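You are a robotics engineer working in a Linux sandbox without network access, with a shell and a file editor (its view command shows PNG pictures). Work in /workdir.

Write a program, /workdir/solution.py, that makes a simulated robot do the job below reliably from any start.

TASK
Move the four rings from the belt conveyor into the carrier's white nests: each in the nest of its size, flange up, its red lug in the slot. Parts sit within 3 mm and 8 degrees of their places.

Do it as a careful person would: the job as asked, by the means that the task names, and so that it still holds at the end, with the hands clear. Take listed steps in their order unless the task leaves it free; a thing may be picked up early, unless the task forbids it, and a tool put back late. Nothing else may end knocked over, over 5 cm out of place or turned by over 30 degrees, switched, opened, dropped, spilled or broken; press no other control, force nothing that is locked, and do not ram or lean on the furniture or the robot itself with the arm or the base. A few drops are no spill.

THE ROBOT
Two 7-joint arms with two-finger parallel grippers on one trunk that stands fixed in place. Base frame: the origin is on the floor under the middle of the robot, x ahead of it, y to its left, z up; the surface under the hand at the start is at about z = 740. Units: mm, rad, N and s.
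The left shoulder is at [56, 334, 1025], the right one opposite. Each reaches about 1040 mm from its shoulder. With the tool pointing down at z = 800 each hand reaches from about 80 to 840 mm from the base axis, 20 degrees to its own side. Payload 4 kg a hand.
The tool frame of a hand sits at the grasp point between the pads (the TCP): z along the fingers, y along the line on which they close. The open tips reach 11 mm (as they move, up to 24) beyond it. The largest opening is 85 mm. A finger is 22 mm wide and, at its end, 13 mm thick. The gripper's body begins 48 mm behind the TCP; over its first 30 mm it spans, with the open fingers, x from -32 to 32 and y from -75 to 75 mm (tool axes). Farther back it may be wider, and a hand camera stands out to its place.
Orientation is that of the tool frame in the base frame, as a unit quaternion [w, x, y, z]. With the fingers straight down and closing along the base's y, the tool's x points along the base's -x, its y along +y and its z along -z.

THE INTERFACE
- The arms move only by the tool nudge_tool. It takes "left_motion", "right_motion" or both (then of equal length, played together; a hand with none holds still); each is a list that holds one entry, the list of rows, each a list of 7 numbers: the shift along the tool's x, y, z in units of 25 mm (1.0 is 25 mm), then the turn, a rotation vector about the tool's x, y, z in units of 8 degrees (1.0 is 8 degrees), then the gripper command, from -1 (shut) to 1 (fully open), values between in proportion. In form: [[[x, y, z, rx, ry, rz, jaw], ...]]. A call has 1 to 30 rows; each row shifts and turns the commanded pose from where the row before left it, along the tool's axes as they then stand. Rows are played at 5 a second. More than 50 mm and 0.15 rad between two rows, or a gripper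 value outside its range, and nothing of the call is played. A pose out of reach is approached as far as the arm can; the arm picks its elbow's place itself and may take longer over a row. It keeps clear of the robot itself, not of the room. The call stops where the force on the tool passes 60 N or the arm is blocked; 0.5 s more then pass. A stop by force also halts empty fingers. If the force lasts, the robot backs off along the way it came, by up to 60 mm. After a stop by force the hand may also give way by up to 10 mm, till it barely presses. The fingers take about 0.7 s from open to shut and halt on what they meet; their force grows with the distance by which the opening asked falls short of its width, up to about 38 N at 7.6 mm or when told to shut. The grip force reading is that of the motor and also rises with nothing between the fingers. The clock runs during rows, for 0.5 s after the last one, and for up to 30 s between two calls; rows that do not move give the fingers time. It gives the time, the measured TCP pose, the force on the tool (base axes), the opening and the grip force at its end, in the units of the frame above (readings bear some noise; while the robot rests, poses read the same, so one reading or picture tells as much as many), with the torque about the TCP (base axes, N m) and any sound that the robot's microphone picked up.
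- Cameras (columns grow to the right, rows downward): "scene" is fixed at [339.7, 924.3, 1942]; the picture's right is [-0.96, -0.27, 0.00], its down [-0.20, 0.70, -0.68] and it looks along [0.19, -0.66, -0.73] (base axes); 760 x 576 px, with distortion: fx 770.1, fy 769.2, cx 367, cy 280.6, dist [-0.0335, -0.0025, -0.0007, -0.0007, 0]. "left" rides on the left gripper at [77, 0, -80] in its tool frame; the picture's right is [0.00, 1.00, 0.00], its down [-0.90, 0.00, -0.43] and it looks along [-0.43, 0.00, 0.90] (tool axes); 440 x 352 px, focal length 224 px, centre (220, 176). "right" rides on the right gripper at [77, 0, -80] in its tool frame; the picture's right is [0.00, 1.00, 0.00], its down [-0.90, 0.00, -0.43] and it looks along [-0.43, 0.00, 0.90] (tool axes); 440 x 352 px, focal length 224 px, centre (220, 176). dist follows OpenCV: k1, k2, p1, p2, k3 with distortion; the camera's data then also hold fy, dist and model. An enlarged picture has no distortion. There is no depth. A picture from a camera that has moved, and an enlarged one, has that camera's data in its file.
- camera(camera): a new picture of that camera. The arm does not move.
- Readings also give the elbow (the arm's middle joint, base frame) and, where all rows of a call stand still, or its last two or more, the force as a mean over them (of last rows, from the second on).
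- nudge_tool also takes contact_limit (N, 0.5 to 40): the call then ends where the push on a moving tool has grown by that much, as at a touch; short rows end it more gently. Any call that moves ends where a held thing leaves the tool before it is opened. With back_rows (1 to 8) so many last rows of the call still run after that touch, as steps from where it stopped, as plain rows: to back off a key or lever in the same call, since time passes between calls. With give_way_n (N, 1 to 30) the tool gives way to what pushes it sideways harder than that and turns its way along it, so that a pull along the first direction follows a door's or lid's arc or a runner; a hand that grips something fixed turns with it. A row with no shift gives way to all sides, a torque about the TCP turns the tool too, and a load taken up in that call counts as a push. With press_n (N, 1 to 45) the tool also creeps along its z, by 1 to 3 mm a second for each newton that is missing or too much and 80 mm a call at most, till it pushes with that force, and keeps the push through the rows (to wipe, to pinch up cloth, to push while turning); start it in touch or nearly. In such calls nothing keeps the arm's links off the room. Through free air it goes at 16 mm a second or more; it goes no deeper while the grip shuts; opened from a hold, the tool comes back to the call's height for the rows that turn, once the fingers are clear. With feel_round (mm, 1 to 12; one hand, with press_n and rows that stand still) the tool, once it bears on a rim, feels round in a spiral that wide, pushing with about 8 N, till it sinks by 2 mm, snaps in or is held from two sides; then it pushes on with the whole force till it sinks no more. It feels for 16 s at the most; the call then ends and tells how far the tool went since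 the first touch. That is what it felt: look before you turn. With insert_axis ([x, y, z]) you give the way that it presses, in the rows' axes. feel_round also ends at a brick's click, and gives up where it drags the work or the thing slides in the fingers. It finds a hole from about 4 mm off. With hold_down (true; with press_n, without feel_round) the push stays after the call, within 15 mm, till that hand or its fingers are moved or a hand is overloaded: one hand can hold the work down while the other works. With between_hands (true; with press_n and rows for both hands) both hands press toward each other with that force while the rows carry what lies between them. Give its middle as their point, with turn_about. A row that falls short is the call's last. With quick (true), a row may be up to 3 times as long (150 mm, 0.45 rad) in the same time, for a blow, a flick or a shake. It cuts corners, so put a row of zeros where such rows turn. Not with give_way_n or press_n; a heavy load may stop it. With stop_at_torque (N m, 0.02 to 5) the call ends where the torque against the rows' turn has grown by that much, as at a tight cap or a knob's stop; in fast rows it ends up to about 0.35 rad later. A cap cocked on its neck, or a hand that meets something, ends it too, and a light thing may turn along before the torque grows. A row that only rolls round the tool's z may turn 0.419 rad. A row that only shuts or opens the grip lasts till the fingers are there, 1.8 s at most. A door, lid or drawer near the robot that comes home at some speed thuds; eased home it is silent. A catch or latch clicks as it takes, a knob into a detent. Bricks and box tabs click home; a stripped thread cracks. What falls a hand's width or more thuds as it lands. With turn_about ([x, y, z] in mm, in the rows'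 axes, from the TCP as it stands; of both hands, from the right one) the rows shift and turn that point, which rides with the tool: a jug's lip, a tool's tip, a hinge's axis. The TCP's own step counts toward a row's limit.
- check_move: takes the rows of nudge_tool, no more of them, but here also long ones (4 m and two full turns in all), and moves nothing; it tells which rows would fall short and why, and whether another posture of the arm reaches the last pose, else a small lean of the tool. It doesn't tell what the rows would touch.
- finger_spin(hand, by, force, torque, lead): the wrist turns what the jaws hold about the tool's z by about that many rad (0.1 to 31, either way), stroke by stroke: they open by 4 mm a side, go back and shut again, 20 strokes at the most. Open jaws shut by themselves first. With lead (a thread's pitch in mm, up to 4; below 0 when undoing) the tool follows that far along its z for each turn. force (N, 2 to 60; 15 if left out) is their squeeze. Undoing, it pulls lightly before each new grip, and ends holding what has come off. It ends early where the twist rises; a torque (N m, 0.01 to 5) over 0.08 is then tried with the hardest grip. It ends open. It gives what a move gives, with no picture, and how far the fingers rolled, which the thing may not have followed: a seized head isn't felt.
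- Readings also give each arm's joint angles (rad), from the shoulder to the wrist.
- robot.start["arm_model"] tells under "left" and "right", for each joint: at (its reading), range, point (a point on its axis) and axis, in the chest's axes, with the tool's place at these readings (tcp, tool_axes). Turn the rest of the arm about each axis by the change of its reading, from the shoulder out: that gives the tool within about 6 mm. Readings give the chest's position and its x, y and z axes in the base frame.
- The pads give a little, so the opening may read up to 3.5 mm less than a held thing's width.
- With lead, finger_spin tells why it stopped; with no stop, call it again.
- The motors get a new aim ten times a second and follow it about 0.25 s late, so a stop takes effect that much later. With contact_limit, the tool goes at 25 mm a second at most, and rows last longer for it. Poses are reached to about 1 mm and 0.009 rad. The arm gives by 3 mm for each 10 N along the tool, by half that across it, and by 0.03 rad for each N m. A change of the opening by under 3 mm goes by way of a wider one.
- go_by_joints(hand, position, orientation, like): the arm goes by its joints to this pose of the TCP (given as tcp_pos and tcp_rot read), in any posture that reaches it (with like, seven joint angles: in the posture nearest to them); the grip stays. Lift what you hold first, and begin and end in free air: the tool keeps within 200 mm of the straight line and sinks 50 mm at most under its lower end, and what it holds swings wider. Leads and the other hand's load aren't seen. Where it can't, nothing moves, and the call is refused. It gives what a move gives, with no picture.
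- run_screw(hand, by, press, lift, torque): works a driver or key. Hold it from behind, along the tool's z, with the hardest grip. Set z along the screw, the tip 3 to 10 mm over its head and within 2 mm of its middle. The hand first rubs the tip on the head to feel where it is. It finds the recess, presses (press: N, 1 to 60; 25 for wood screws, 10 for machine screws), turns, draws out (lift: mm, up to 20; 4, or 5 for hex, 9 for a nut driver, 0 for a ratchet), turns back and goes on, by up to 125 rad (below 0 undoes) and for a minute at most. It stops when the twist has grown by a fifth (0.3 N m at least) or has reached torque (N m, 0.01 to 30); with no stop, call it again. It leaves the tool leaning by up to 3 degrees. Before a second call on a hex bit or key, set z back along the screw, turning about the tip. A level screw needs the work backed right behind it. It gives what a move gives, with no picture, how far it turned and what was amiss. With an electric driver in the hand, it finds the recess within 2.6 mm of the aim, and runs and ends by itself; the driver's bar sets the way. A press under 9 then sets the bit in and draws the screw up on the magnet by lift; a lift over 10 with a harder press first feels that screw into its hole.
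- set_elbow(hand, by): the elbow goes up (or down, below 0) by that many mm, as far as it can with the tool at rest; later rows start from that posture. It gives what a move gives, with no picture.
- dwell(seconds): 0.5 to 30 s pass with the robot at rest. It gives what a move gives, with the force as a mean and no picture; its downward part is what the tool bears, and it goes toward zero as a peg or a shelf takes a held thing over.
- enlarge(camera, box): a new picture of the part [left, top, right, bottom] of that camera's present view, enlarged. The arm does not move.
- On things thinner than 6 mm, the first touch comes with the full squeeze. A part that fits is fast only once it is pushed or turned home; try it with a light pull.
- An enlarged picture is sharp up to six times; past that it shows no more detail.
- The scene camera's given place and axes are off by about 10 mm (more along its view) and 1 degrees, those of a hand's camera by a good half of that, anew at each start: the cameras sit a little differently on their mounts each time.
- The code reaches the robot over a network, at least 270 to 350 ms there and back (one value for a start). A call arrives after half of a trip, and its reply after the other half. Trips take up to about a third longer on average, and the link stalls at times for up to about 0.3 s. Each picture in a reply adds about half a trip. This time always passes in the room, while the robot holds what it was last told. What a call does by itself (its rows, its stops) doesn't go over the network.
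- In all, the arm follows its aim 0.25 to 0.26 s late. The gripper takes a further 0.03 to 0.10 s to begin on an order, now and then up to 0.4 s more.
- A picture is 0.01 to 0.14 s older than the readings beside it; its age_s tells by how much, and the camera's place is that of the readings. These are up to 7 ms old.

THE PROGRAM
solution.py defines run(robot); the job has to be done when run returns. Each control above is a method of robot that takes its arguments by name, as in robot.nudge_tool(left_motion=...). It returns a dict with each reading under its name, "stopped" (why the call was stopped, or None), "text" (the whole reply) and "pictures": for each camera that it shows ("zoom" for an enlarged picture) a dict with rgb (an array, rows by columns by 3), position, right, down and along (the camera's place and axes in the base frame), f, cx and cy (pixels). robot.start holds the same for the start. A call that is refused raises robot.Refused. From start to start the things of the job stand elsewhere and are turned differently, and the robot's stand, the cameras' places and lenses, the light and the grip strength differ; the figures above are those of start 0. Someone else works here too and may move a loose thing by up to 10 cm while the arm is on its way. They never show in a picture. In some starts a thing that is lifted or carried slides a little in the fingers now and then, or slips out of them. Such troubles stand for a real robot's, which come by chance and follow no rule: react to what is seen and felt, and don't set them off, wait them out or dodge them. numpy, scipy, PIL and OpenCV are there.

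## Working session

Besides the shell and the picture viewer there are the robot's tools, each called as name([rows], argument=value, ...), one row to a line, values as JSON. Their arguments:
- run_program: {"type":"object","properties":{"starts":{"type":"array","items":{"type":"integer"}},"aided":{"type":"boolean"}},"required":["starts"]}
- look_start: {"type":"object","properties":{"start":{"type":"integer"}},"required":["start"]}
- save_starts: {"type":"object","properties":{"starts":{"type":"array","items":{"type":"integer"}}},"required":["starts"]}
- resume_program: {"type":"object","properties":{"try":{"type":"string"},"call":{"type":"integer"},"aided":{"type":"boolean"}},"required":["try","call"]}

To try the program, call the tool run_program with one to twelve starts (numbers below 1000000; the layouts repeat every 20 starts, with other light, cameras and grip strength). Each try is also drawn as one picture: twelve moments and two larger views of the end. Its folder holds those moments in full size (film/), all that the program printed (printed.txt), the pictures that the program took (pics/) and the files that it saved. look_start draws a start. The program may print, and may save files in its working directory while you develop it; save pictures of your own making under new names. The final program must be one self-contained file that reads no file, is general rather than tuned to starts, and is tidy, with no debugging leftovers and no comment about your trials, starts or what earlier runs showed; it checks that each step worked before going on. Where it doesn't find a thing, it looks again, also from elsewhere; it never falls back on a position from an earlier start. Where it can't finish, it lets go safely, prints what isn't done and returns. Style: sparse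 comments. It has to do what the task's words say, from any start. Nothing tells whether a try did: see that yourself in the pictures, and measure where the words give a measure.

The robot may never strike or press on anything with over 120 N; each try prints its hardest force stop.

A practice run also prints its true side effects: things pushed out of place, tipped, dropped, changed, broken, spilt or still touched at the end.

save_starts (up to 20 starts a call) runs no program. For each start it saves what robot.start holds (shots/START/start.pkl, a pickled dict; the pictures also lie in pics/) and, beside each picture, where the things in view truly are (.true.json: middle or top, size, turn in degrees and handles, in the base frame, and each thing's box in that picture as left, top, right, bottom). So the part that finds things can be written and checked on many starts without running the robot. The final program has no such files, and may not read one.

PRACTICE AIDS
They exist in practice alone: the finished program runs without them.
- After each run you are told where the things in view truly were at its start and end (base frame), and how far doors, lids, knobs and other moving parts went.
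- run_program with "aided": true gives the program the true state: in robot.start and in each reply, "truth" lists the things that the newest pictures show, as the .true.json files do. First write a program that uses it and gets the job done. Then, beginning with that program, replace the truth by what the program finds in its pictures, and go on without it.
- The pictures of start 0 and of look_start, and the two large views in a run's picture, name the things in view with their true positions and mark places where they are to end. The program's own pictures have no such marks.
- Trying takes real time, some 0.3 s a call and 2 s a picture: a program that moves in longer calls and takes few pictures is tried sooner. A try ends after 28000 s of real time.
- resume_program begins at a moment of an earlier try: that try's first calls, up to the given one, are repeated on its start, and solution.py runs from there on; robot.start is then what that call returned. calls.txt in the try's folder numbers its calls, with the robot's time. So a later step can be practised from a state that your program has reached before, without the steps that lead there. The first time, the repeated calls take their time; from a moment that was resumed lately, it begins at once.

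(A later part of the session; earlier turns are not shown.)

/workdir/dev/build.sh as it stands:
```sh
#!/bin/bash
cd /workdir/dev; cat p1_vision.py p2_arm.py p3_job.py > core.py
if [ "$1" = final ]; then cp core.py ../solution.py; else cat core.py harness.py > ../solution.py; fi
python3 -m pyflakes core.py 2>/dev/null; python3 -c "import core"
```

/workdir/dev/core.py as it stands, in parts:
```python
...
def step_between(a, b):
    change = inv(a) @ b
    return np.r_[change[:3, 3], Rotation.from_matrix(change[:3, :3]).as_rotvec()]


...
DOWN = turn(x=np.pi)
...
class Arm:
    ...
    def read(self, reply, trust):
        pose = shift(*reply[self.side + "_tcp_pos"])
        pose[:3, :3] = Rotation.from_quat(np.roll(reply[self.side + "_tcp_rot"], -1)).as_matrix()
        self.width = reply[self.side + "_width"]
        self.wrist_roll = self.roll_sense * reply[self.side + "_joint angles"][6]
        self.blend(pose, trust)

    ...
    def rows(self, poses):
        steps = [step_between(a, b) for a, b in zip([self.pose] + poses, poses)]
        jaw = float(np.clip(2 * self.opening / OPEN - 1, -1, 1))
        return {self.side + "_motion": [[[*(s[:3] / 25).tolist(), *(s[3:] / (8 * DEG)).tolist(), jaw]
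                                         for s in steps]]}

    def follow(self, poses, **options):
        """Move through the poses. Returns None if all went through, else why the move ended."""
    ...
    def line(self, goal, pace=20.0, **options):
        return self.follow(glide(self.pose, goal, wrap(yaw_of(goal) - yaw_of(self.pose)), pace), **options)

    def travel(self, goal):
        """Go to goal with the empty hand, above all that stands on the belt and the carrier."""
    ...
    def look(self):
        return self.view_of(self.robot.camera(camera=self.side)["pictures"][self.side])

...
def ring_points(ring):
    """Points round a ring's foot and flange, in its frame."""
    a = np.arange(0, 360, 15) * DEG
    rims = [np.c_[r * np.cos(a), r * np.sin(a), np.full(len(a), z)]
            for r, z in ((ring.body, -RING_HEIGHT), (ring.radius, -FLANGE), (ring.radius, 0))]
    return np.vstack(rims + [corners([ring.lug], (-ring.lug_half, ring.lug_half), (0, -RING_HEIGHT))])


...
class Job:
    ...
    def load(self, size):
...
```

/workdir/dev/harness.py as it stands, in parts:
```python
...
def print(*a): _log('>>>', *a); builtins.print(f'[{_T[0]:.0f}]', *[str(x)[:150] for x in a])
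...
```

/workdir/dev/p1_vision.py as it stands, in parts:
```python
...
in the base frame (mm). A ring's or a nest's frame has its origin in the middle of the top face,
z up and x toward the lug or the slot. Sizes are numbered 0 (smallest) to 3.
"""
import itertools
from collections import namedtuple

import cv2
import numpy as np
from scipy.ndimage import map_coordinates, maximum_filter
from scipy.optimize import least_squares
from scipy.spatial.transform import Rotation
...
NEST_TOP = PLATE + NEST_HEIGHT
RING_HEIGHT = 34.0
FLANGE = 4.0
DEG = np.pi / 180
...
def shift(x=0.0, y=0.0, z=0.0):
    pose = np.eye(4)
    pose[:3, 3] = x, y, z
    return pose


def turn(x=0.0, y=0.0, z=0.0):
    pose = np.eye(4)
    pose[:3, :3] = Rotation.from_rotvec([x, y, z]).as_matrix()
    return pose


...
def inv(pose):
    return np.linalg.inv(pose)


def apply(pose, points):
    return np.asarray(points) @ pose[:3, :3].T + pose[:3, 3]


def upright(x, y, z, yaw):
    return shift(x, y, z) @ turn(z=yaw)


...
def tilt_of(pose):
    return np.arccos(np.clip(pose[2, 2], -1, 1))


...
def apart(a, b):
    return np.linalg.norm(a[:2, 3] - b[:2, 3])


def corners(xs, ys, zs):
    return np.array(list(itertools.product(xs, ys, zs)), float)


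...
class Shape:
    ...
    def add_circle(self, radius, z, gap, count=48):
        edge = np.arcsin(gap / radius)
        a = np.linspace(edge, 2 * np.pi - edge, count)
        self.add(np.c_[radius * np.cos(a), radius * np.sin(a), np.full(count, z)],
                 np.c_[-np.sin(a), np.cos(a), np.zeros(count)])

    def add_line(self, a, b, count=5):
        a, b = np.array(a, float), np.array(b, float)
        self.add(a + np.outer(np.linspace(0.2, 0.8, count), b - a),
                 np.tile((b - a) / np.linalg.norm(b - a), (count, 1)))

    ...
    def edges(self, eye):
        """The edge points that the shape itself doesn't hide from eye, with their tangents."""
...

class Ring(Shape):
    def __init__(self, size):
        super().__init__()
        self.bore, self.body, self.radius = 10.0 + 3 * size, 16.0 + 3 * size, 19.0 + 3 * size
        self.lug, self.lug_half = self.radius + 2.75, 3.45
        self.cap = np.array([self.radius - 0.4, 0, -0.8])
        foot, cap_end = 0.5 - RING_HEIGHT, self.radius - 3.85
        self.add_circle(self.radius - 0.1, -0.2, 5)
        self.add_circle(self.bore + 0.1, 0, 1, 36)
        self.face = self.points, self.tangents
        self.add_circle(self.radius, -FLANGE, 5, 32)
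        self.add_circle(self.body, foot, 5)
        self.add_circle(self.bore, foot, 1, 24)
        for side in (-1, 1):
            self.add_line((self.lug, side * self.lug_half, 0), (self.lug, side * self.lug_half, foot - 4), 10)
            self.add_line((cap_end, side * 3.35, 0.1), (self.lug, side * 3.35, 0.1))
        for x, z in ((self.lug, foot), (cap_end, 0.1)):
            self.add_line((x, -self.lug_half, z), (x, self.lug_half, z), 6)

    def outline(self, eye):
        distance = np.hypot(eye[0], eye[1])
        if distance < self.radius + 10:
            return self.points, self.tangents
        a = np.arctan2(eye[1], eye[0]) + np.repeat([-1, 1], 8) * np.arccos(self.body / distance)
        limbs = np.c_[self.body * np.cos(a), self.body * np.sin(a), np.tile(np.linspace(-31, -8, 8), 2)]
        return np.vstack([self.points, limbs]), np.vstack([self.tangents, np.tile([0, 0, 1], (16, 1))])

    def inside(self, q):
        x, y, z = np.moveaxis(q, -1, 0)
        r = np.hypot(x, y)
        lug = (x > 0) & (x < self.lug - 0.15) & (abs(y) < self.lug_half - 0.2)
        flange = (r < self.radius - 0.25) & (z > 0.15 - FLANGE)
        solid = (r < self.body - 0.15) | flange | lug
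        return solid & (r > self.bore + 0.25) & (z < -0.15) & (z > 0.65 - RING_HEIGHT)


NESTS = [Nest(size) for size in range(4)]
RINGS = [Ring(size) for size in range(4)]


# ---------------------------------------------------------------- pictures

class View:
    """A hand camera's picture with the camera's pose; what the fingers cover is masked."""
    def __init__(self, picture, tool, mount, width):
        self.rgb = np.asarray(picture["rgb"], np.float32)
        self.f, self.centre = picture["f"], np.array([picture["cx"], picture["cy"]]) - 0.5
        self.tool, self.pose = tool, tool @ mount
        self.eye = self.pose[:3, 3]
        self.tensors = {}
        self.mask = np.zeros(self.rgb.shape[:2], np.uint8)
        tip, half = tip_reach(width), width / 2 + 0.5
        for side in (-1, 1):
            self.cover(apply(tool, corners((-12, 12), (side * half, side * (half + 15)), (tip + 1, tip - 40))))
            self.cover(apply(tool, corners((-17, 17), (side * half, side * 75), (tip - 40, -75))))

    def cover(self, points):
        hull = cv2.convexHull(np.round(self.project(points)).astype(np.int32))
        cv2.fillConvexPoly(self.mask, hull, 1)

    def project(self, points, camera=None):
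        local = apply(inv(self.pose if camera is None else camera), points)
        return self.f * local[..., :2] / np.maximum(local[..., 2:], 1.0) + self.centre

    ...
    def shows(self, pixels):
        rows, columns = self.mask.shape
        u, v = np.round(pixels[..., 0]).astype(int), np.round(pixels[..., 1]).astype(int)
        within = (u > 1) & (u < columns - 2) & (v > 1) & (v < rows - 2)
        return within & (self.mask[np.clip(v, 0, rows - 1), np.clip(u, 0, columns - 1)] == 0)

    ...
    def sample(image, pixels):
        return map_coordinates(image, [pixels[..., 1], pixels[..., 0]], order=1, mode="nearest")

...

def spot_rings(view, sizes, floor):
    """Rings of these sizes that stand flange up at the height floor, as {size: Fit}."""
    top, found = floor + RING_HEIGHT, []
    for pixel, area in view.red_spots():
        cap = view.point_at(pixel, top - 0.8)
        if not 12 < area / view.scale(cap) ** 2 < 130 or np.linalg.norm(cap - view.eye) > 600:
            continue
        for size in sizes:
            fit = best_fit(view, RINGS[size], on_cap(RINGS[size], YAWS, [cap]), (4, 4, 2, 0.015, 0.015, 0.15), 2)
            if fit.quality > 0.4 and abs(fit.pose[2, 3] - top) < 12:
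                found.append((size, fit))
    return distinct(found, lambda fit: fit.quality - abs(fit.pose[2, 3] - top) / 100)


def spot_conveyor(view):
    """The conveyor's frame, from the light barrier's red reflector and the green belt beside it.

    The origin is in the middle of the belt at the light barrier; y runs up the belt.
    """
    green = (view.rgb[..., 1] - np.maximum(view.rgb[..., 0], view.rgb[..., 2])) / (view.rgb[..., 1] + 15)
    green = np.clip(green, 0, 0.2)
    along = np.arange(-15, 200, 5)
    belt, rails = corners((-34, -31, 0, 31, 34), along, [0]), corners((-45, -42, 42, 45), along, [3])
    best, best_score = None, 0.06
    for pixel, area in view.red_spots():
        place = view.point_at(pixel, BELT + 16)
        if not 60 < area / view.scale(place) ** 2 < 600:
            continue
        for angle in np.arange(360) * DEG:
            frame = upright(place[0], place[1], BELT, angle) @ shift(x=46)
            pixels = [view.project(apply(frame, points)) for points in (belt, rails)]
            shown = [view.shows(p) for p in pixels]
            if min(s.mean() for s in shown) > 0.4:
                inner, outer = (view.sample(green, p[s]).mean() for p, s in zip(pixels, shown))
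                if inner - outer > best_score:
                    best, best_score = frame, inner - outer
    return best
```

```bash
cd /workdir/dev; mkdir -p old && cp p1_vision.py p2_arm.py p3_job.py harness.py old/; cat dbg.py; python3 - <<'E'
import re
s=open('p1_vision.py').read()
old=s[s.index("class Ring(Shape):"):s.index("NESTS = [")]
new='''class Ring(Shape):
    def __init__(self, size, lugged=True):
        super().__init__()
        self.bore, self.body, self.radius = 10.0 + 3 * size, 16.0 + 3 * size, 19.0 + 3 * size
        self.lug, self.lug_half = (self.radius + 2.75) * lugged, 3.45
        self.cap = np.array([self.radius - 0.4, 0, -0.8])
        foot, cap_end, gap = 0.5 - RING_HEIGHT, self.radius - 3.85, 5 if lugged else 1
        self.add_circle(self.radius - 0.1, -0.2, gap)
        self.add_circle(self.bore + 0.1, 0, 1, 36)
        self.face = self.points, self.tangents
        self.add_circle(self.radius, -FLANGE, gap, 40)
        self.add_circle(self.body, foot, gap)
        self.add_circle(self.bore, foot, 1, 30)
        if lugged:
            for side in (-1, 1):
                self.add_line((self.lug, side * self.lug_half, 0), (self.lug, side * self.lug_half, foot - 4), 10)
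                self.add_line((cap_end, side * 3.35, 0.1), (self.lug, side * 3.35, 0.1))
                self.add_line((self.body, side * self.lug_half, foot), (self.lug, side * self.lug_half, foot), 3)
            for x, z in ((self.lug, foot), (cap_end, 0.1)):
                self.add_line((x, -self.lug_half, z), (x, self.lug_half, z), 6)

    def outline(self, eye):
        distance = np.hypot(eye[0], eye[1])
        if distance < self.radius + 10:
            return self.points, self.tangents
        r = np.tile(np.r_[np.full(10, self.body), self.radius, self.radius], 2)
        z = np.tile(np.r_[np.linspace(-31, -7, 10), -2.8, -1.2], 2)
        a = np.arctan2(eye[1], eye[0]) + np.repeat([-1, 1], 12) * np.arccos(r / distance)
        limbs = np.c_[r * np.cos(a), r * np.sin(a), z]
        return np.vstack([self.points, limbs]), np.vstack([self.tangents, np.tile([0, 0, 1], (24, 1))])

    def inside(self, q):
        x, y, z = np.moveaxis(q, -1, 0)
        r = np.hypot(x, y)
        lug = (x > 0) & (x < self.lug - 0.15) & (abs(y) < self.lug_half - 0.2)
        flange = (r < self.radius - 0.25) & (z > 0.15 - FLANGE)
        solid = (r < self.body - 0.15) | flange | lug
        return solid & (r > self.bore + 0.25) & (z < -0.15) & (z > 0.65 - RING_HEIGHT)


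'''
s=s.replace(old,new)
s=s.replace("RINGS = [Ring(size) for size in range(4)]\n","RINGS = [Ring(size) for size in range(4)]\nBUSHES = [Ring(size, lugged=False) for size in range(4)]\nMIDDLE = np.array([0, 0, -RING_HEIGHT / 2])\n")
s=s.replace("import itertools\n","import functools\nimport itertools\n")
s=s.replace("        self.mask = np.zeros(self.rgb.shape[:2], np.uint8)\n","        self.mask = np.zeros(self.rgb.shape[:2], np.uint8)\n        self.explained = self.mask.copy()\n")
s=s.replace('''    def project(self, points, camera=None):''','''    def explain(self, shape, pose):
        """Mark the edges of a known thing, so that a search passes over them."""
        radius = int(np.ceil(2.2 * self.scale(pose[:3, 3])))
        for pixel in self.project(apply(pose, shape.edges(apply(inv(pose), self.eye))[0])):
            cv2.circle(self.explained, tuple(np.round(pixel).astype(int).tolist()), radius, 1, -1)

    def project(self, points, camera=None):''')
s=s.replace('''def spot_conveyor(view):''','''PITCH = 1.5
RIM = 28
SLOPES = 16


@functools.lru_cache(maxsize=64)
def outlines(size, distance):
    """A ring's edges from every side: its attitudes, and each edge point's slope, row and column."""
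    attitudes, marks = [], []
    for polar in np.arange(0, 181, 10) * DEG:
        tipped = turn(y=-polar) @ shift(*-MIDDLE)
        points, tangents = BUSHES[size].edges(apply(inv(tipped), [0, 0, distance]))
        ends = [apply(tipped, points + along * tangents) for along in (0, 1)]
        start, end = ((p[:, 0] + 1j * p[:, 1]) * distance / (distance - p[:, 2]) for p in ends)
        length = np.cumsum(abs(end - start))
        picked = np.searchsorted(length, (np.arange(72) + 0.5) / 72 * length[-1])
        for spin in np.linspace(0, 2 * np.pi, max(round(36 * np.sin(polar)), 1), endpoint=False):
            spots, slopes = start[picked] * np.exp(1j * spin) / PITCH, np.angle(end - start)[picked] + spin
            attitudes.append(turn(z=spin) @ tipped)
            marks.append([np.round(slopes / np.pi * SLOPES) % SLOPES, spots.imag + RIM, spots.real + RIM])
    return np.array(attitudes), np.moveaxis(np.clip(np.round(marks), 0, 2 * RIM).astype(int), 1, 0)


def scan(view, size, middle, span, keep=1):
    """The likeliest poses, in any attitude, of a ring within span of middle, as [(merit, pose)]."""
    sight = view.eye - middle
    distance = np.linalg.norm(sight)
    frame = shift(*middle) @ turn(z=np.arctan2(sight[1], sight[0])) @ turn(y=np.arccos(sight[2] / distance))
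    half = round(span / PITCH)
    ticks = (np.arange(2 * (2 * (half + RIM) + 1)) - 2 * (half + RIM) - 0.5) * PITCH / 2
    pixels = view.project(apply(frame, np.stack([*np.meshgrid(ticks, ticks), np.zeros((len(ticks),) * 2)], -1)))
    scale = view.f / distance
    source = cv2.GaussianBlur(view.rgb, (0, 0), 0.35 * scale) if scale > 1.5 else view.rgb
    patch = cv2.remap(source, pixels.astype(np.float32), None, cv2.INTER_LINEAR, borderMode=cv2.BORDER_REPLICATE)
    patch = cv2.GaussianBlur(patch, (0, 0), 0.8)
    field = ((cv2.Sobel(patch, -1, 0, 1) / 8 - 1j * cv2.Sobel(patch, -1, 1, 0) / 8) ** 2).mean(2)
    strength = np.sqrt(abs(field)) + 1e-3
    field *= view.shows(pixels) * (view.sample(view.explained, pixels) == 0) / (strength * (strength + 4))
    field = field.reshape(len(ticks) // 2, 2, -1, 2).mean((1, 3))
    maps = np.array([cv2.GaussianBlur((field * np.exp(-2j * np.pi * k / SLOPES)).real, (0, 0), 0.6)
                     for k in range(SLOPES)])
    windows = sliding_window_view((100 * maps).astype(np.int8), (2 * half + 1,) * 2, (1, 2))
    attitudes, marks = outlines(size, round(1.12 ** round(np.log(distance) / np.log(1.12))))
    merit = windows[tuple(marks)].sum(1, dtype=np.int16).reshape(len(attitudes), -1) / (100 * marks.shape[2])
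    found = []
    for i in np.argsort(-merit.max(1)):
        row, column = divmod(merit[i].argmax(), 2 * half + 1)
        pose = frame @ shift((column - half) * PITCH, (row - half) * PITCH) @ attitudes[i]
        if all(pose[:3, 2] @ other[:3, 2] < 0.95 or apart(pose, other) > 8 for _, other in found):
            found.append((merit[i].max(), pose))
            if len(found) == keep:
                break
    return found


def spot_conveyor(view):''')
s=s.replace("import numpy as np\n","import numpy as np\nfrom numpy.lib.stride_tricks import sliding_window_view\n")
open('p1_vision.py','w').write(s)
E
cat > fallen_data.py <<'E'
import pickle,re,numpy as np
from core import *
def mkview(d):
    v=View.__new__(View); v.rgb=d['rgb'].astype(np.float32); v.f=d['f']; v.centre=d['centre']; v.tool=d['tool']; v.pose=d['pose']; v.eye=v.pose[:3,3]; v.mask=d['mask'].copy(); v.tensors={}; v.explained=np.zeros_like(v.mask); return v
CASES=[(9,0,(341,-261,757),84,82,999),(9,1,(480,-84,759),84,252,999),(13,0,(372,73,773),61,93,999),(13,1,(546,153,820),84,299,999),(11,0,(565,-389,757),180,101,999),(11,2,(554,-92,775),16,214,999),(1,3,(398,90,776),19,178,999),(6,3,(460,-45,776),16,194,999),(5,0,(462,-150,775),158,93,181)]
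CARRIER={9:(405,0),13:(405,0),11:(555,-100),1:(405,100),6:(455,50),5:(455,-50)}
def truths(run):
    t=0;out=[];state={}
    for l in open(f'../runs/008_start{run}/log.txt'):
        m=re.match(r'\[(\d+)\]',l)
        if m:t=int(m.group(1))
        if l.strip().startswith('truth'):
            for n,c,y,tl in eval(l.strip()[6:]): state[['smallest','small lu','large lu','largest '].index(n)]=(c,y,tl)
            out.append((t,dict(state)))
    return out
def views(run,t0,t1):
    last=None
    for name,t,a,r in pickle.load(open(f'../runs/008_start{run}/rec.pkl','rb')):
        if name=='spot_rings' and t0<=t<=t1:
            if last is not None and (last==a[0]['rgb']).all(): continue
            last=a[0]['rgb']; yield t,mkview(a[0])
def nests_of(run):
    c=CARRIER[run]
    return {k:upright(c[0],c[1]+(50,-150,150,-50)[k],NEST_TOP,(0,90,-90,180)[k]*DEG) for k in range(4)}
E
cat > t_scan.py <<'E'
from fallen_data import *
import time
np.set_printoptions(precision=0, suppress=True)
for run,size,c,tilt,t0,t1 in CASES:
    T=truths(run); c=np.array(c,float); n=0; out=[]
    for t,v in views(run,t0,t1):
        if v.f>230 or not v.shows(v.project(c[None]+[[-25,0,0],[25,0,0],[0,25,0],[0,-25,0]])).all() or np.linalg.norm(v.eye-c)>430: continue
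        n+=1
        if n>5: break
        st=[s for tt,s in T if tt<=t][-1]
        for k,(cc,y,tl) in st.items():
            if k!=size: v.cover(apply(upright(cc[0],cc[1],cc[2]+17,y*DEG),ring_points(RINGS[k])*[1.1,1.1,1]) if tl<5 else np.array(cc)+corners((-25,25),(-25,25),(-20,20)))
        for k,p in nests_of(run).items(): v.explain(NESTS[k],p)
        cx,cy=CARRIER[run]; res=[]; tt=time.time()
        for x in np.arange(cx-130,cx+200,60):
            for y in np.arange(cy-400,cy+420,60):
                m=np.array([x,y,820 if x>cx+100 else 765])
                if v.shows(v.project(m[None]))[0] and np.linalg.norm(v.eye-m)<450: res+=scan(v,size,m,33)
        res.sort(key=lambda r:-r[0])
        ok=[np.linalg.norm(v.project(apply(p,MIDDLE))-v.project(c))/v.scale(c)<12 for _,p in res]
        r=ok.index(True) if True in ok else -1
        bad=[(round(m,2),apply(p,MIDDLE)[:2]-[cx,cy]) for (m,p),o in zip(res,ok) if np.linalg.norm(apply(p,MIDDLE)-c)>40][0]
        print(run,size,tilt,f'd{np.linalg.norm(v.eye-c):.0f} rank',r,f'{res[r][0]:.2f} tilt {tilt_of(res[r][1])/DEG:.0f} other',*bad,len(res),f'{time.time()-tt:.1f}s')
E
./build.sh && python3 t_scan.py
```

```text
import pickle, json, time, sys
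from PIL import Image
np.set_printoptions(precision=2, suppress=True, linewidth=200)
def campose(P):
    T=np.eye(4);T[:3,:3]=Rotation.from_matrix(np.array([P['right'],P['down'],P['along']]).T).as_matrix();T[:3,3]=P['position'];return T
def overlay(v,items,z=2,crop=None):
    im=cv2.resize(v.rgb.astype(np.uint8),None,fx=z,fy=z,interpolation=cv2.INTER_CUBIC)
    m=cv2.resize(v.mask,None,fx=z,fy=z,interpolation=cv2.INTER_NEAREST)
    cs,_=cv2.findContours(m,cv2.RETR_LIST,cv2.CHAIN_APPROX_NONE);cv2.drawContours(im,cs,-1,(0,255,255),1)
    for shape,pose in items:
        X,_=shape.edges(apply(inv(pose),v.eye))
        for a in v.project(apply(pose,X)): cv2.circle(im,tuple(int(round((b+.5)*z-.5)) for b in a),1,(255,0,255),-1)
    return im
9 0 84 d339 rank 2 0.40 tilt 99 other 0.4 [-145. -186.] 36 1.3s
9 0 84 d345 rank 0 0.43 tilt 118 other 0.41 [-142. -148.] 28 0.8s
9 0 84 d345 rank 0 0.47 tilt 117 other 0.42 [ -33. -209.] 16 0.5s
9 0 84 d402 rank 19 0.36 tilt 82 other 0.48 [ 98. -75.] 47 1.4s
9 0 84 d404 rank 11 0.36 tilt 89 other 0.48 [  97. -217.] 28 0.8s
9 1 84 d324 rank 1 0.39 tilt 81 other 0.4 [-152. -139.] 37 1.3s
9 1 84 d326 rank 2 0.48 tilt 82 other 0.51 [  94. -103.] 46 1.5s
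9 1 84 d385 rank -1 0.08 tilt 125 other 0.49 [ 93. -92.] 45 1.5s
9 1 84 d401 rank 0 0.48 tilt 121 other 0.44 [  56. -186.] 20 0.6s
9 1 84 d401 rank 0 0.48 tilt 121 other 0.44 [  56. -186.] 20 0.6s
13 0 61 d304 rank 0 0.42 tilt 69 other 0.38 [-151.   81.] 38 1.2s
13 0 61 d304 rank 0 0.42 tilt 69 other 0.38 [-151.   81.] 38 1.2s
13 0 61 d299 rank 2 0.34 tilt 104 other 0.35 [-142.  153.] 28 0.9s
13 0 61 d299 rank 2 0.34 tilt 104 other 0.35 [-142.  153.] 28 0.9s
13 0 61 d366 rank 0 0.48 tilt 60 other 0.39 [-143. -155.] 29 0.9s
13 1 84 d248 rank 0 0.52 tilt 89 other 0.49 [ 90. 171.] 43 1.3s
13 1 84 d248 rank 0 0.52 tilt 89 other 0.49 [ 90. 171.] 43 1.3s
13 1 84 d300 rank 7 0.36 tilt 155 other 0.4 [153. 192.] 22 0.7s
13 1 84 d300 rank 7 0.36 tilt 155 other 0.4 [153. 192.] 22 0.7s
13 1 84 d300 rank 7 0.36 tilt 155 other 0.4 [153. 192.] 22 0.7s
11 0 180 d362 rank 0 0.50 tilt 180 other 0.35 [-139.    2.] 38 1.0s
11 0 180 d310 rank 0 0.64 tilt 177 other 0.36 [ -38. -201.] 27 0.7s
11 0 180 d429 rank 0 0.55 tilt 173 other 0.48 [ 96. -69.] 43 1.1s
11 0 180 d348 rank 0 0.62 tilt 180 other 0.47 [  97. -179.] 35 0.9s
11 0 180 d281 rank 0 0.50 tilt 173 other 0.5 [  16. -327.] 19 0.6s
11 2 16 d319 rank 0 0.51 tilt 9 other 0.32 [ 76. -81.] 38 1.3s
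11 2 16 d319 rank 0 0.51 tilt 9 other 0.32 [ 76. -81.] 38 1.2s
11 2 16 d368 rank 0 0.54 tilt 17 other 0.27 [-140.  143.] 31 1.0s
11 2 16 d299 rank 0 0.64 tilt 10 other 0.31 [-139.   19.] 36 1.2s
11 2 16 d299 rank 0 0.64 tilt 10 other 0.31 [-139.   19.] 36 1.2s
1 3 19 d301 rank 0 0.45 tilt 13 other 0.35 [ 73. -86.] 36 1.3s
1 3 19 d301 rank 0 0.45 tilt 13 other 0.35 [ 73. -86.] 36 1.1s
1 3 19 d301 rank 0 0.45 tilt 13 other 0.35 [ 73. -86.] 36 1.1s
1 3 19 d300 rank 0 0.58 tilt 4 other 0.31 [-144.  -98.] 26 0.8s
1 3 19 d300 rank 0 0.58 tilt 4 other 0.31 [-144.  -98.] 26 0.8s
6 3 16 d306 rank 0 0.45 tilt 15 other 0.31 [-138.  -36.] 37 1.2s
6 3 16 d306 rank 0 0.45 tilt 15 other 0.31 [-138.  -36.] 37 1.2s
6 3 16 d306 rank 0 0.45 tilt 15 other 0.31 [-138.  -36.] 37 1.2s
6 3 16 d357 rank 0 0.41 tilt 18 other 0.39 [ 83. -53.] 40 1.3s
6 3 16 d357 rank 0 0.41 tilt 18 other 0.39 [ 83. -53.] 40 1.2s
5 0 158 d301 rank 0 0.40 tilt 163 other 0.37 [ 71. -78.] 38 1.2s
5 0 158 d313 rank 2 0.43 tilt 154 other 0.44 [  96. -258.] 46 1.5s
5 0 158 d392 rank 6 0.39 tilt 140 other 0.44 [  85. -193.] 29 0.9s
5 0 158 d397 rank 0 0.44 tilt 174 other 0.43 [ 58. 163.] 30 0.9s
5 0 158 d397 rank 0 0.44 tilt 174 other 0.43 [ 58. 163.] 30 0.9s
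```

```bash
cd /workdir/dev; python3 - <<'E'
s=open('p1_vision.py').read()
s=s.replace('''        picked = np.searchsorted(length, (np.arange(72) + 0.5) / 72 * length[-1])
''','''        picked = np.searchsorted(length, (np.arange(72) + 0.5) / 72 * length[-1])
        picked = picked[np.argsort(abs(np.sin(np.angle(end - start)[picked])))]
''')
s=s.replace('''    merit = windows[tuple(marks)].sum(1, dtype=np.int16).reshape(len(attitudes), -1) / (100 * marks.shape[2])
''','''    thirds = windows[tuple(marks)].reshape(len(attitudes), 3, 24, -1).sum(2, dtype=np.int16)
    merit = (thirds.sum(1, dtype=np.int16) + 3 * thirds.min(1)) / np.float32(14400)
''')
open('p1_vision.py','w').write(s)
s=open('fallen_data.py').read()
s=s.replace("            if last is not None and (last==a[0]['rgb']).all(): continue","            if last is not None and (last==a[0]['rgb']).all() or a[0]['f']<230 and any(np.linalg.norm(p-a[0]['pose'][:3,3])<10 for p in seen): continue\n            seen.append(a[0]['pose'][:3,3] if a[0]['f']<230 else np.zeros(3))").replace("    last=None\n","    last=None; seen=[]\n")
open('fallen_data.py','w').write(s)
E
./build.sh && python3 t_scan.py
```

```text
9 0 84 d339 rank 0 0.35 tilt 99 other 0.31 [-135. -158.] 36 1.6s
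9 0 84 d345 rank 0 0.37 tilt 118 other 0.33 [-142. -148.] 28 1.2s
9 0 84 d345 rank 0 0.39 tilt 117 other 0.33 [-139. -334.] 16 0.6s
9 0 84 d402 rank -1 0.05 tilt 39 other 0.33 [-132. -121.] 47 1.9s
9 0 84 d404 rank 0 0.34 tilt 89 other 0.32 [  46. -205.] 28 1.2s
9 1 84 d324 rank 0 0.33 tilt 99 other 0.31 [-152. -139.] 37 1.6s
9 1 84 d326 rank 0 0.39 tilt 62 other 0.36 [ 96. -96.] 46 2.1s
9 1 84 d385 rank 1 0.36 tilt 87 other 0.37 [-132.  127.] 45 1.8s
9 1 84 d401 rank 0 0.34 tilt 121 other 0.28 [  55. -184.] 20 1.0s
9 1 84 d230 rank 0 0.41 tilt 123 other 0.25 [80. 67.] 16 1.0s
13 0 61 d304 rank 0 0.40 tilt 69 other 0.32 [-151.   81.] 38 1.6s
13 0 61 d299 rank 0 0.29 tilt 104 other 0.29 [-140.   48.] 28 1.2s
13 0 61 d366 rank 0 0.47 tilt 60 other 0.34 [-143. -155.] 29 1.2s
13 0 61 d347 rank 0 0.38 tilt 71 other 0.29 [-133.  122.] 45 1.9s
13 0 61 d408 rank 0 0.46 tilt 47 other 0.31 [-136.   -1.] 48 2.0s
13 1 84 d248 rank 0 0.43 tilt 89 other 0.3 [-132.  127.] 43 1.9s
13 1 84 d300 rank 0 0.31 tilt 155 other 0.27 [ 59. 226.] 22 0.9s
13 1 84 d384 rank 0 0.37 tilt 90 other 0.27 [168. 226.] 13 0.5s
13 1 84 d139 rank 0 0.37 tilt 90 other 0.21 [ 83. 126.] 14 0.5s
11 0 180 d362 rank 0 0.48 tilt 180 other 0.3 [-139.    2.] 38 1.3s
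11 0 180 d310 rank 0 0.60 tilt 177 other 0.31 [ -38. -201.] 27 0.9s
11 0 180 d429 rank 0 0.52 tilt 173 other 0.3 [-134.    5.] 43 1.5s
11 0 180 d348 rank 0 0.60 tilt 180 other 0.32 [  38. -196.] 35 1.3s
11 0 180 d281 rank 0 0.47 tilt 173 other 0.47 [  16. -327.] 19 1.2s
11 2 16 d319 rank 0 0.49 tilt 9 other 0.26 [ 40. 184.] 38 1.8s
11 2 16 d368 rank 0 0.48 tilt 17 other 0.23 [ 28. 199.] 31 1.2s
11 2 16 d299 rank 0 0.55 tilt 10 other 0.23 [ 39. 180.] 36 1.4s
11 2 16 d160 rank 0 0.36 tilt 28 other 0.26 [-131.  -32.] 16 0.7s
11 2 16 d295 rank 0 0.65 tilt 9 other 0.26 [ 40. 167.] 36 1.3s
1 3 19 d301 rank 0 0.44 tilt 15 other 0.3 [-151.   -6.] 36 1.4s
1 3 19 d300 rank 0 0.55 tilt 4 other 0.27 [-145.  -97.] 26 1.0s
1 3 19 d150 rank 0 0.35 tilt 35 other 0.28 [27. 11.] 12 0.6s
1 3 19 d298 rank 0 0.52 tilt 10 other 0.28 [-155.   17.] 36 1.4s
6 3 16 d306 rank 0 0.40 tilt 15 other 0.26 [-139.  -36.] 37 1.4s
6 3 16 d357 rank 0 0.41 tilt 18 other 0.31 [ 39. 177.] 40 1.7s
6 3 16 d319 rank 0 0.52 tilt 23 other 0.35 [-154. -175.] 37 1.4s
6 3 16 d402 rank 0 0.36 tilt 137 other 0.29 [  50. -183.] 27 1.2s
5 0 158 d301 rank 0 0.34 tilt 163 other 0.29 [-138.  -47.] 38 1.8s
5 0 158 d313 rank 0 0.40 tilt 154 other 0.34 [  96. -258.] 46 1.9s
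5 0 158 d392 rank 0 0.36 tilt 140 other 0.36 [  38. -193.] 29 1.1s
5 0 158 d397 rank 0 0.35 tilt 160 other 0.29 [  43. -189.] 30 1.2s
```

```bash
cd /workdir/dev; cat > probe.py <<'E'

np.set_printoptions(precision=2, suppress=True, linewidth=200)
def slerp(a,b,n):
    s=step_between(a,b); w=b[:3,3]-a[:3,3]
    return [shift(*(a[:3,3]+t*w)) @ shift(*-a[:3,3]) @ a @ turn(*(t*s[3:])) for t in np.arange(1,n+1)/n]
def leaned(p,yaw,az,lean):
    return shift(*p) @ turn(*(lean*DEG*np.array([-np.sin(az*DEG),np.cos(az*DEG),0]))) @ turn(z=yaw*DEG) @ DOWN
def run(robot):
    L,R=Arm(robot,'left'),Arm(robot,'right')
    R.travel(upright(480,-120,960,0)@DOWN)
    L.travel(upright(480,330,1050,-90*DEG)@DOWN)
    for az,lean in ((90,70),(180,70),(0,60),(270,70)):
        g=leaned((480,250,1000),az+180,az,lean)
        r=robot.check_move(**L.rows(slerp(L.pose,g,6)))
        print(az,lean,{k:v for k,v in r.items() if k!='pictures' and k!='truth'})
    g=leaned((480,200,1000),-90,90,75)@np.eye(4)
    g=shift(480,200,1000)@turn(x=-65*DEG)@turn(z=-90*DEG)@DOWN
    g=shift(480,200,1000)@turn(x=-80*DEG)@turn(z=-90*DEG)@DOWN
    print(L.follow(slerp(L.pose,g,14)))
    L.look()
    R.line(upright(480,-120,960,80*DEG)@DOWN); L.look()
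    r=robot.dwell(seconds=0.5); print(r['text'])
    R.travel(upright(480,-260,900,0)@DOWN)
    print(R.follow(slerp(R.pose,shift(470,-200,860)@turn(y=-62*DEG)@DOWN,12)))
    R.look(); r=robot.dwell(seconds=0.5); print(r['text'])
    r=robot.check_move(**R.rows([shift(x=900)@R.pose])); print(r)
E
cat core.py probe.py > ../solution.py
```

```text
(no output)
```

run_program(starts=[0], aided=true)

```text
start 0: the program ran to its end; ended at 33 s after 17 calls; force stops 0; side effects: none; picture: runs/009_start0/film.png
truly, at the start (base frame, mm): smallest lugged ring middle [657.0, -218.0, 817.0], turned 7.0 degrees; small lugged ring middle [687.0, 227.0, 817.0], turned 119.0 degrees; large lugged ring middle [677.0, 130.0, 817.0], turned -101.0 degrees; largest lugged ring middle [669.0, -19.0, 817.0], turned 110.0 degrees; nest carrier middle [505.0, -100.0, 751.0], turned -90.0 degrees
truly, at the end (base frame, mm): smallest lugged ring middle [657.0, -218.0, 817.0], turned 7.0 degrees; small lugged ring middle [687.0, 227.0, 817.0], turned 119.0 degrees; large lugged ring middle [677.0, 130.0, 817.0], turned -101.0 degrees; largest lugged ring middle [669.0, -19.0, 817.0], turned 110.0 degrees; nest carrier middle [505.0, -100.0, 751.0], turned -90.0 degrees
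 -1.045, 1.801, -0.565, 1.016, 2.142]
left_elbow: [255.3, 650.3, 1219.5]
right_tcp_pos: [480.0, -120.9, 961.3]
right_tcp_rot: [-0.001, 0.767, 0.642, 0.002]
right_contact_force: [-0.5, 0.4, -0.9]
right_mean force: [0.39, -0.03, -0.04]
right_moment: [0.0, 0.0, 0.0]
right_width: 85.2
right_gripper_force: 0.0
right_joint angles: [0.211, 0.485, -0.377, 1.543, 0.187, 1.147, 0.77]
right_elbow: [249.1, -296.7, 1395.1]
chest position: [-0.1, 0.8, 1025.0]
chest axes: [[1.0, 0.0, 0.0], [0.0, 1.0, 0.0], [0.0, 0.0, 1.0]]
right hand out of reach, approached as far as the arm can
time: 32.4
left_tcp_pos: [480.8, 202.3, 1001.4]
left_tcp_rot: [-0.453, -0.54, 0.543, -0.456]
left_contact_force: [-0.3, 0.0, -0.6]
left_mean force: [0.06, 0.05, -0.14]
left_moment: [-0.03, -0.03, 0.01]
left_width: 85.2
left_gripper_force: 0.1
left_joint angles: [-1.0, 1.103, -1.045, 1.801, -0.565, 1.016, 2.142]
left_elbow: [255.3, 650.3, 1219.5]
right_tcp_pos: [471.7, -220.8, 872.8]
right_tcp_rot: [-0.001, 0.935, 0.001, 0.355]
right_contact_force: [0.1, -0.7, 0.3]
right_mean force: [-0.17, 0.19, -0.17]
right_moment: [-0.01, 0.02, 0.01]
right_width: 85.2
right_gripper_force: 0.0
right_joint angles: [0.763, 0.415, 0.363, 2.531, -0.368, -0.468, -0.087]
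right_elbow: [187.3, -215.5, 1409.2]
chest position: [-0.1, 0.8, 1025.0]
chest axes: [[1.0, 0.0, 0.0], [0.0, 1.0, 0.0], [0.0, 0.0, 1.0]]
{'stopped': None, 'text': 'right hand would fall short: row 1 (row 1: joint 4 at its end (1 is at the shoulder); short by 384.0 mm and 0.0 rad; no clear posture reaches the last pose from here)', 'right hand would fall short': 'row 1 (row 1: joint 4 at its end (1 is at the shoulder); short by 384.0 mm and 0.0 rad; no clear posture reaches the last pose from here)', 'truth': [{'name': 'smallest lugged ring', 'centre': [657.0, -218.0, 817.0], 'size': [41.0, 38.0, 34.0], 'yaw': 7.0, 'tilt': 0, 'foot_top_z': [800.0, 834.0]}, {'name': 'small lugged ring', 'centre': [687.0, 227.0, 817.0], 'size': [47.0, 44.0, 34.0], 'yaw': 119.0, 'tilt': 0, 'foot_top_z': [800.0, 834.0]}, {'name': 'large lugged ring', 'centre': [677.0, 130.0, 817.0], 'size': [53.0, 50.0, 34.0], 'yaw': -101.0, 'tilt': 0, 'foot_top_z': [800.0, 834.0]}, {'name': 'largest lugged ring', 'centre': [669.0, -19.0, 817.0], 'size': [59.0, 56.0, 34.0], 'yaw': 110.0, 'tilt': 0, 'foot_top_z': [800.0, 834.0]}, {'name': 'nest carrier', 'centre': [505.0, -100.0, 751.0], 'size': [420.0, 110.0, 23.0], 'yaw': -90.0, 'tilt': 0, 'foot_top_z': [740.0, 763.0]}], 'pictures': {}}
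```

```bash
cd /workdir/runs/009_start0; head -5 printed.txt | cut -c1-420; ls pics film; python3 - <<'E'
from PIL import Image
import glob
f=sorted(glob.glob('pics/*.png'))[3:]
im=Image.new('RGB',(1760,1408))
for i,x in enumerate(f[:3]): im.paste(Image.open(x).resize((880,704),Image.BICUBIC),((i%2)*880,(i//2)*704))
im.paste(Image.open(sorted(glob.glob('film/*'))[-1]).resize((880,667)),(880,704))
im.save('/tmp/m.png')
E
```

```text
90 70 {'stopped': None, 'text': 'every row is in reach', 'every row is in reach': ''}
180 70 {'stopped': None, 'text': 'left hand would fall short: row 5, 6 (row 5: joint 4, 7 at its end (1 is at the shoulder); short by 7.0 mm and 0.122 rad; no clear posture reaches the last pose from here; it does with the tool turned by [0.0, 0.262, 0.0] rad about the base axes)', 'left hand would fall short': 'row 5, 6 (row 5: joint 4, 7 at its end (1 is at the shoulder); short by 7.0 mm and 0.122 rad; no clear pos
0 60 {'stopped': None, 'text': 'left hand would fall short: row 5, 6 (row 5: joint 6 at its end (1 is at the shoulder); short by 17.0 mm and 0.314 rad; no clear posture reaches the last pose from here; it does with the tool turned by [0.192, -0.367, -0.314] rad about the base axes)', 'left hand would fall short': 'row 5, 6 (row 5: joint 6 at its end (1 is at the shoulder); short by 17.0 mm and 0.314 rad; no clear pos
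270 70 {'stopped': None, 'text': 'left hand would fall short: row 6 (row 6: the arm would meet the other arm; short by 8.0 mm and 0.297 rad; no clear posture reaches the last pose from here; it does with the tool turned by [0.0, -0.087, -0.244] rad about the base axes)', 'left hand would fall short': 'row 6 (row 6: the arm would meet the other arm; short by 8.0 mm and 0.297 rad; no clear posture reaches the last pose
None
film:
00_0s.png
01_5s.png
02_5s.png
03_12s.png
04_12s.png
05_19s.png
06_19s.png
07_27s.png
08_27s.png
09_33s.png
10_33s.png
11_33s.png

pics:
000_left.json
000_left.png
000_right.json
000_right.png
000_scene.json
000_scene.png
012_left.json
012_left.png
014_left.json
014_left.png
019_right.json
019_right.png
```

View /tmp/m.png

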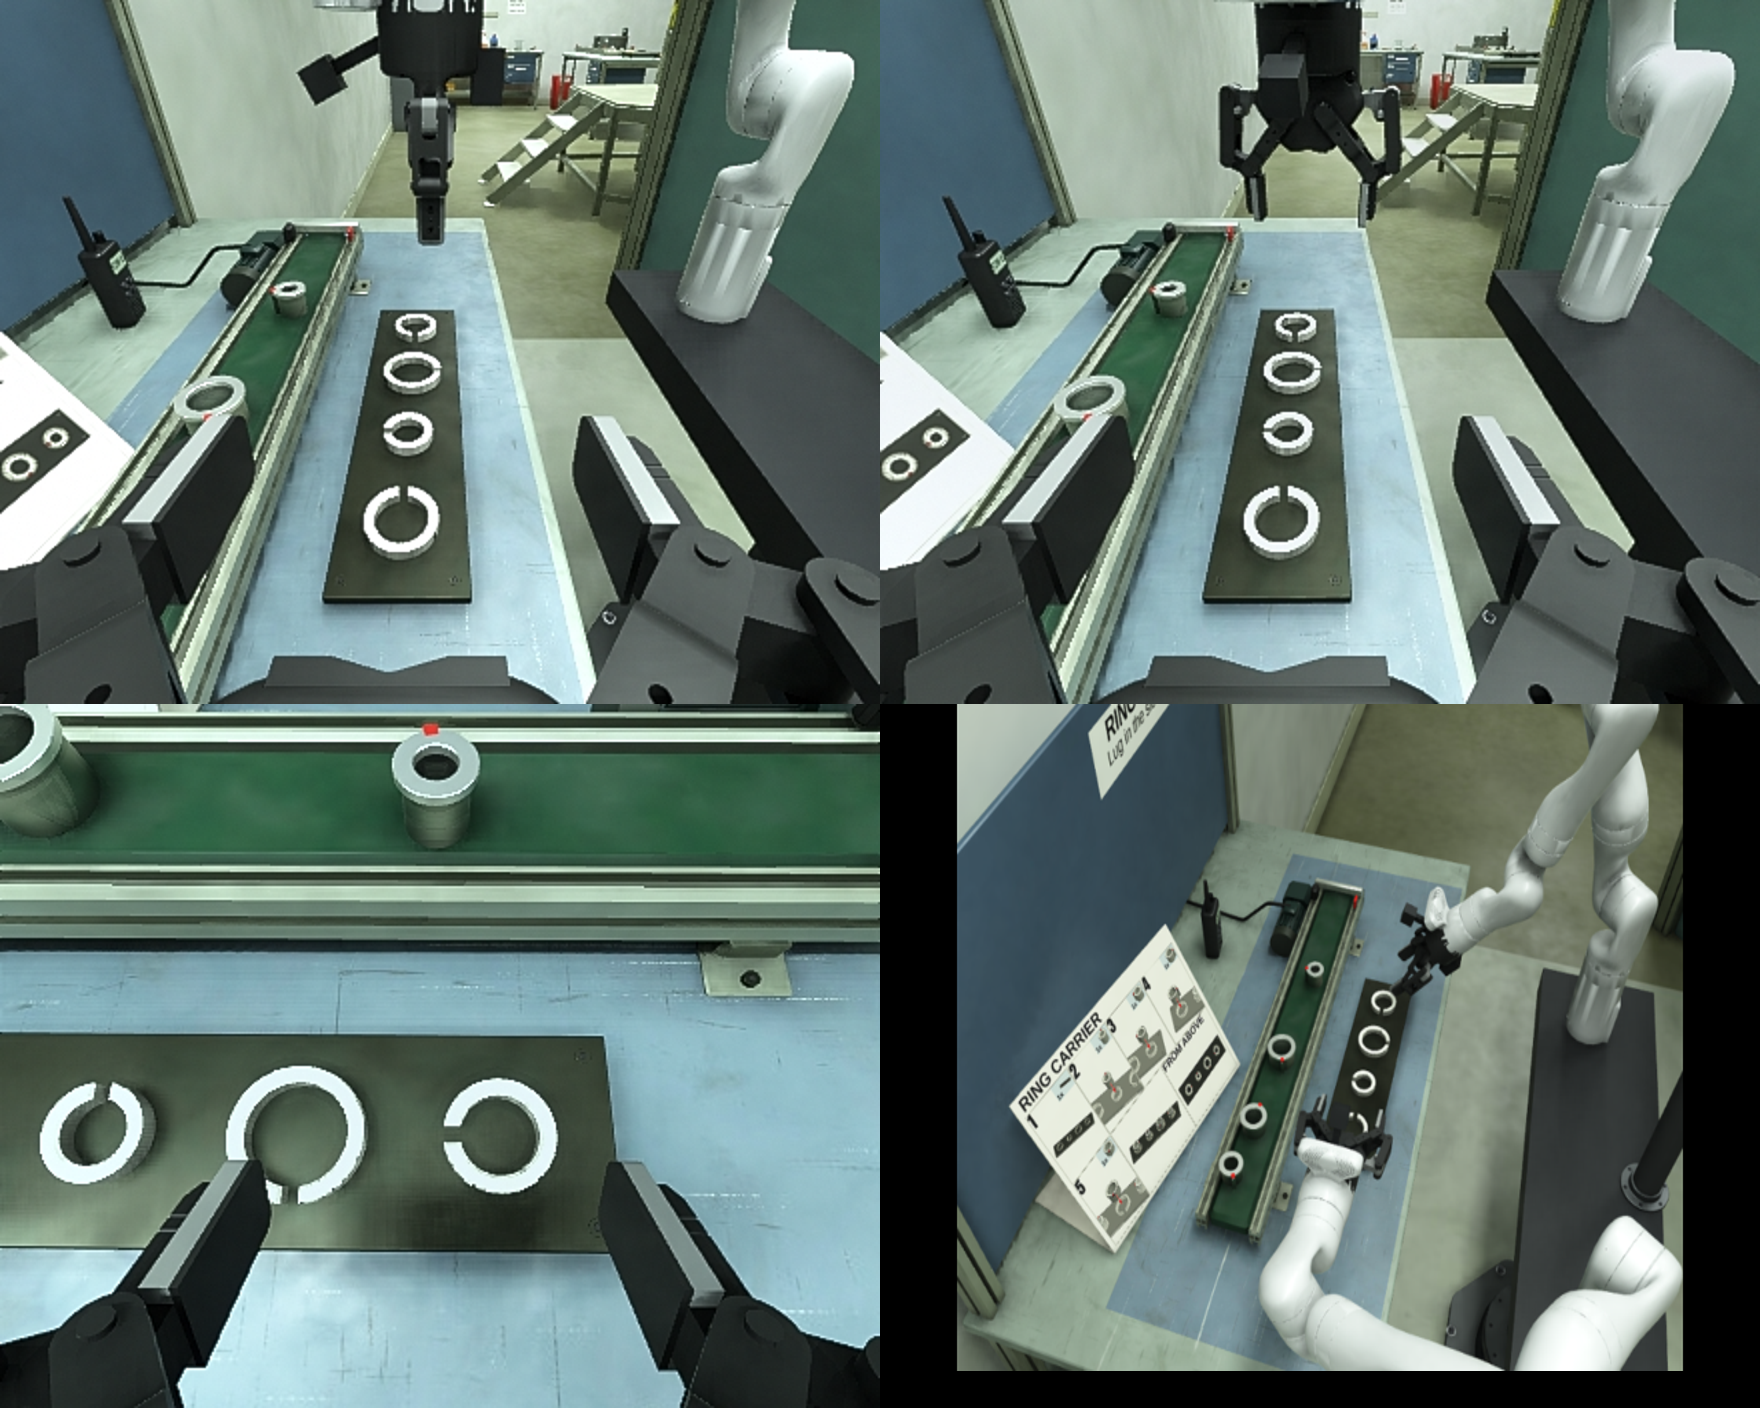

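```bash
cd /workdir/dev; python3 - <<'E'
from core import *
import json
np.set_printoptions(precision=0, suppress=True)
def cam(f):
    P=json.load(open(f));T=np.eye(4);T[:3,:3]=np.array([P['right'],P['down'],P['along']]).T;T[:3,3]=P['position'];return T,P
def hit(f,px,axis,val,off=(0,0)):
    T,P=cam(f); r=T[:3,:3]@np.r_[((np.array(px)-off)/2-[P['cx'],P['cy']])/P['f'],1]; return T[:3,3]+r*(val-T[axis,3])/r[axis]
f='../runs/009_start0/pics/012_left.json'
tool=upright(480,-120,960,0)@DOWN
for n,p in dict(tipmid=(430,245),cam1=(297,72),cam2=(322,104),cam3=(347,84),cam4=(328,53),box1=(504,50),box2=(504,104),box3=(472,104),base1=(380,72),base2=(482,40),mod=(313,8),knuckle=(405,110),kn2=(455,110)).items():
    print(n,apply(inv(tool),hit(f,p,1,-120 if n!='tipmid' else -120+55)))
f='../runs/009_start0/pics/019_right.json'
for n,p,z in (('plate far',(300,1035),752),('table/slit',(300,951),740),('rail outer top',(300,892),800),('belt edge',(300,865),800),('belt far',(300,750),800),('bracket',(708,996),743),('bracket',(790,996),743),('plate corner',(603,1037),752)):
    print(n,hit(f,p,2,z,(0,704)))
for p in ((300,941),(300,915),(300,892)): print(hit(f,p,0,605,(0,704)))
f='../runs/009_start0/pics/012_left.json'
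for n,p in (('front',(590,660)),('front',(485,222)),('end',(200,220)),('wall',(160,235)),('wall',(30,320)),('leaflet foot',(135,447))): print(n,hit(f,p,2,740))
E
```

```text
tipmid [  9. -55.   2.]
cam1 [ 105.    0. -109.]
cam2 [ 90.   0. -88.]
cam3 [  70.    0. -101.]
cam4 [  81.    0. -120.]
box1 [ -45.    0. -121.]
box2 [-47.   0. -87.]
box3 [-23.   0. -87.]
base1 [  45.    0. -108.]
base2 [ -29.    0. -127.]
mod [  87.    0. -146.]
knuckle [ 28.   0. -84.]
kn2 [-10.   0. -83.]
plate far [ 555. -144.  752.]
table/slit [ 613. -135.  740.]
rail outer top [ 611. -154.  800.]
belt edge [ 626. -152.  800.]
belt far [ 699. -146.  800.]
bracket [ 582. -377.  743.]
bracket [ 583. -425.  743.]
plate corner [ 554. -310.  752.]
[ 605. -144.  765.]
[ 605. -151.  790.]
[ 605. -157.  808.]
front [380. 138. 740.]
front [ 379. -736.  740.]
end [1039. -762.  740.]
wall [1084. -668.  740.]
wall [1104. -317.  740.]
leaflet foot [802. -59. 740.]
```

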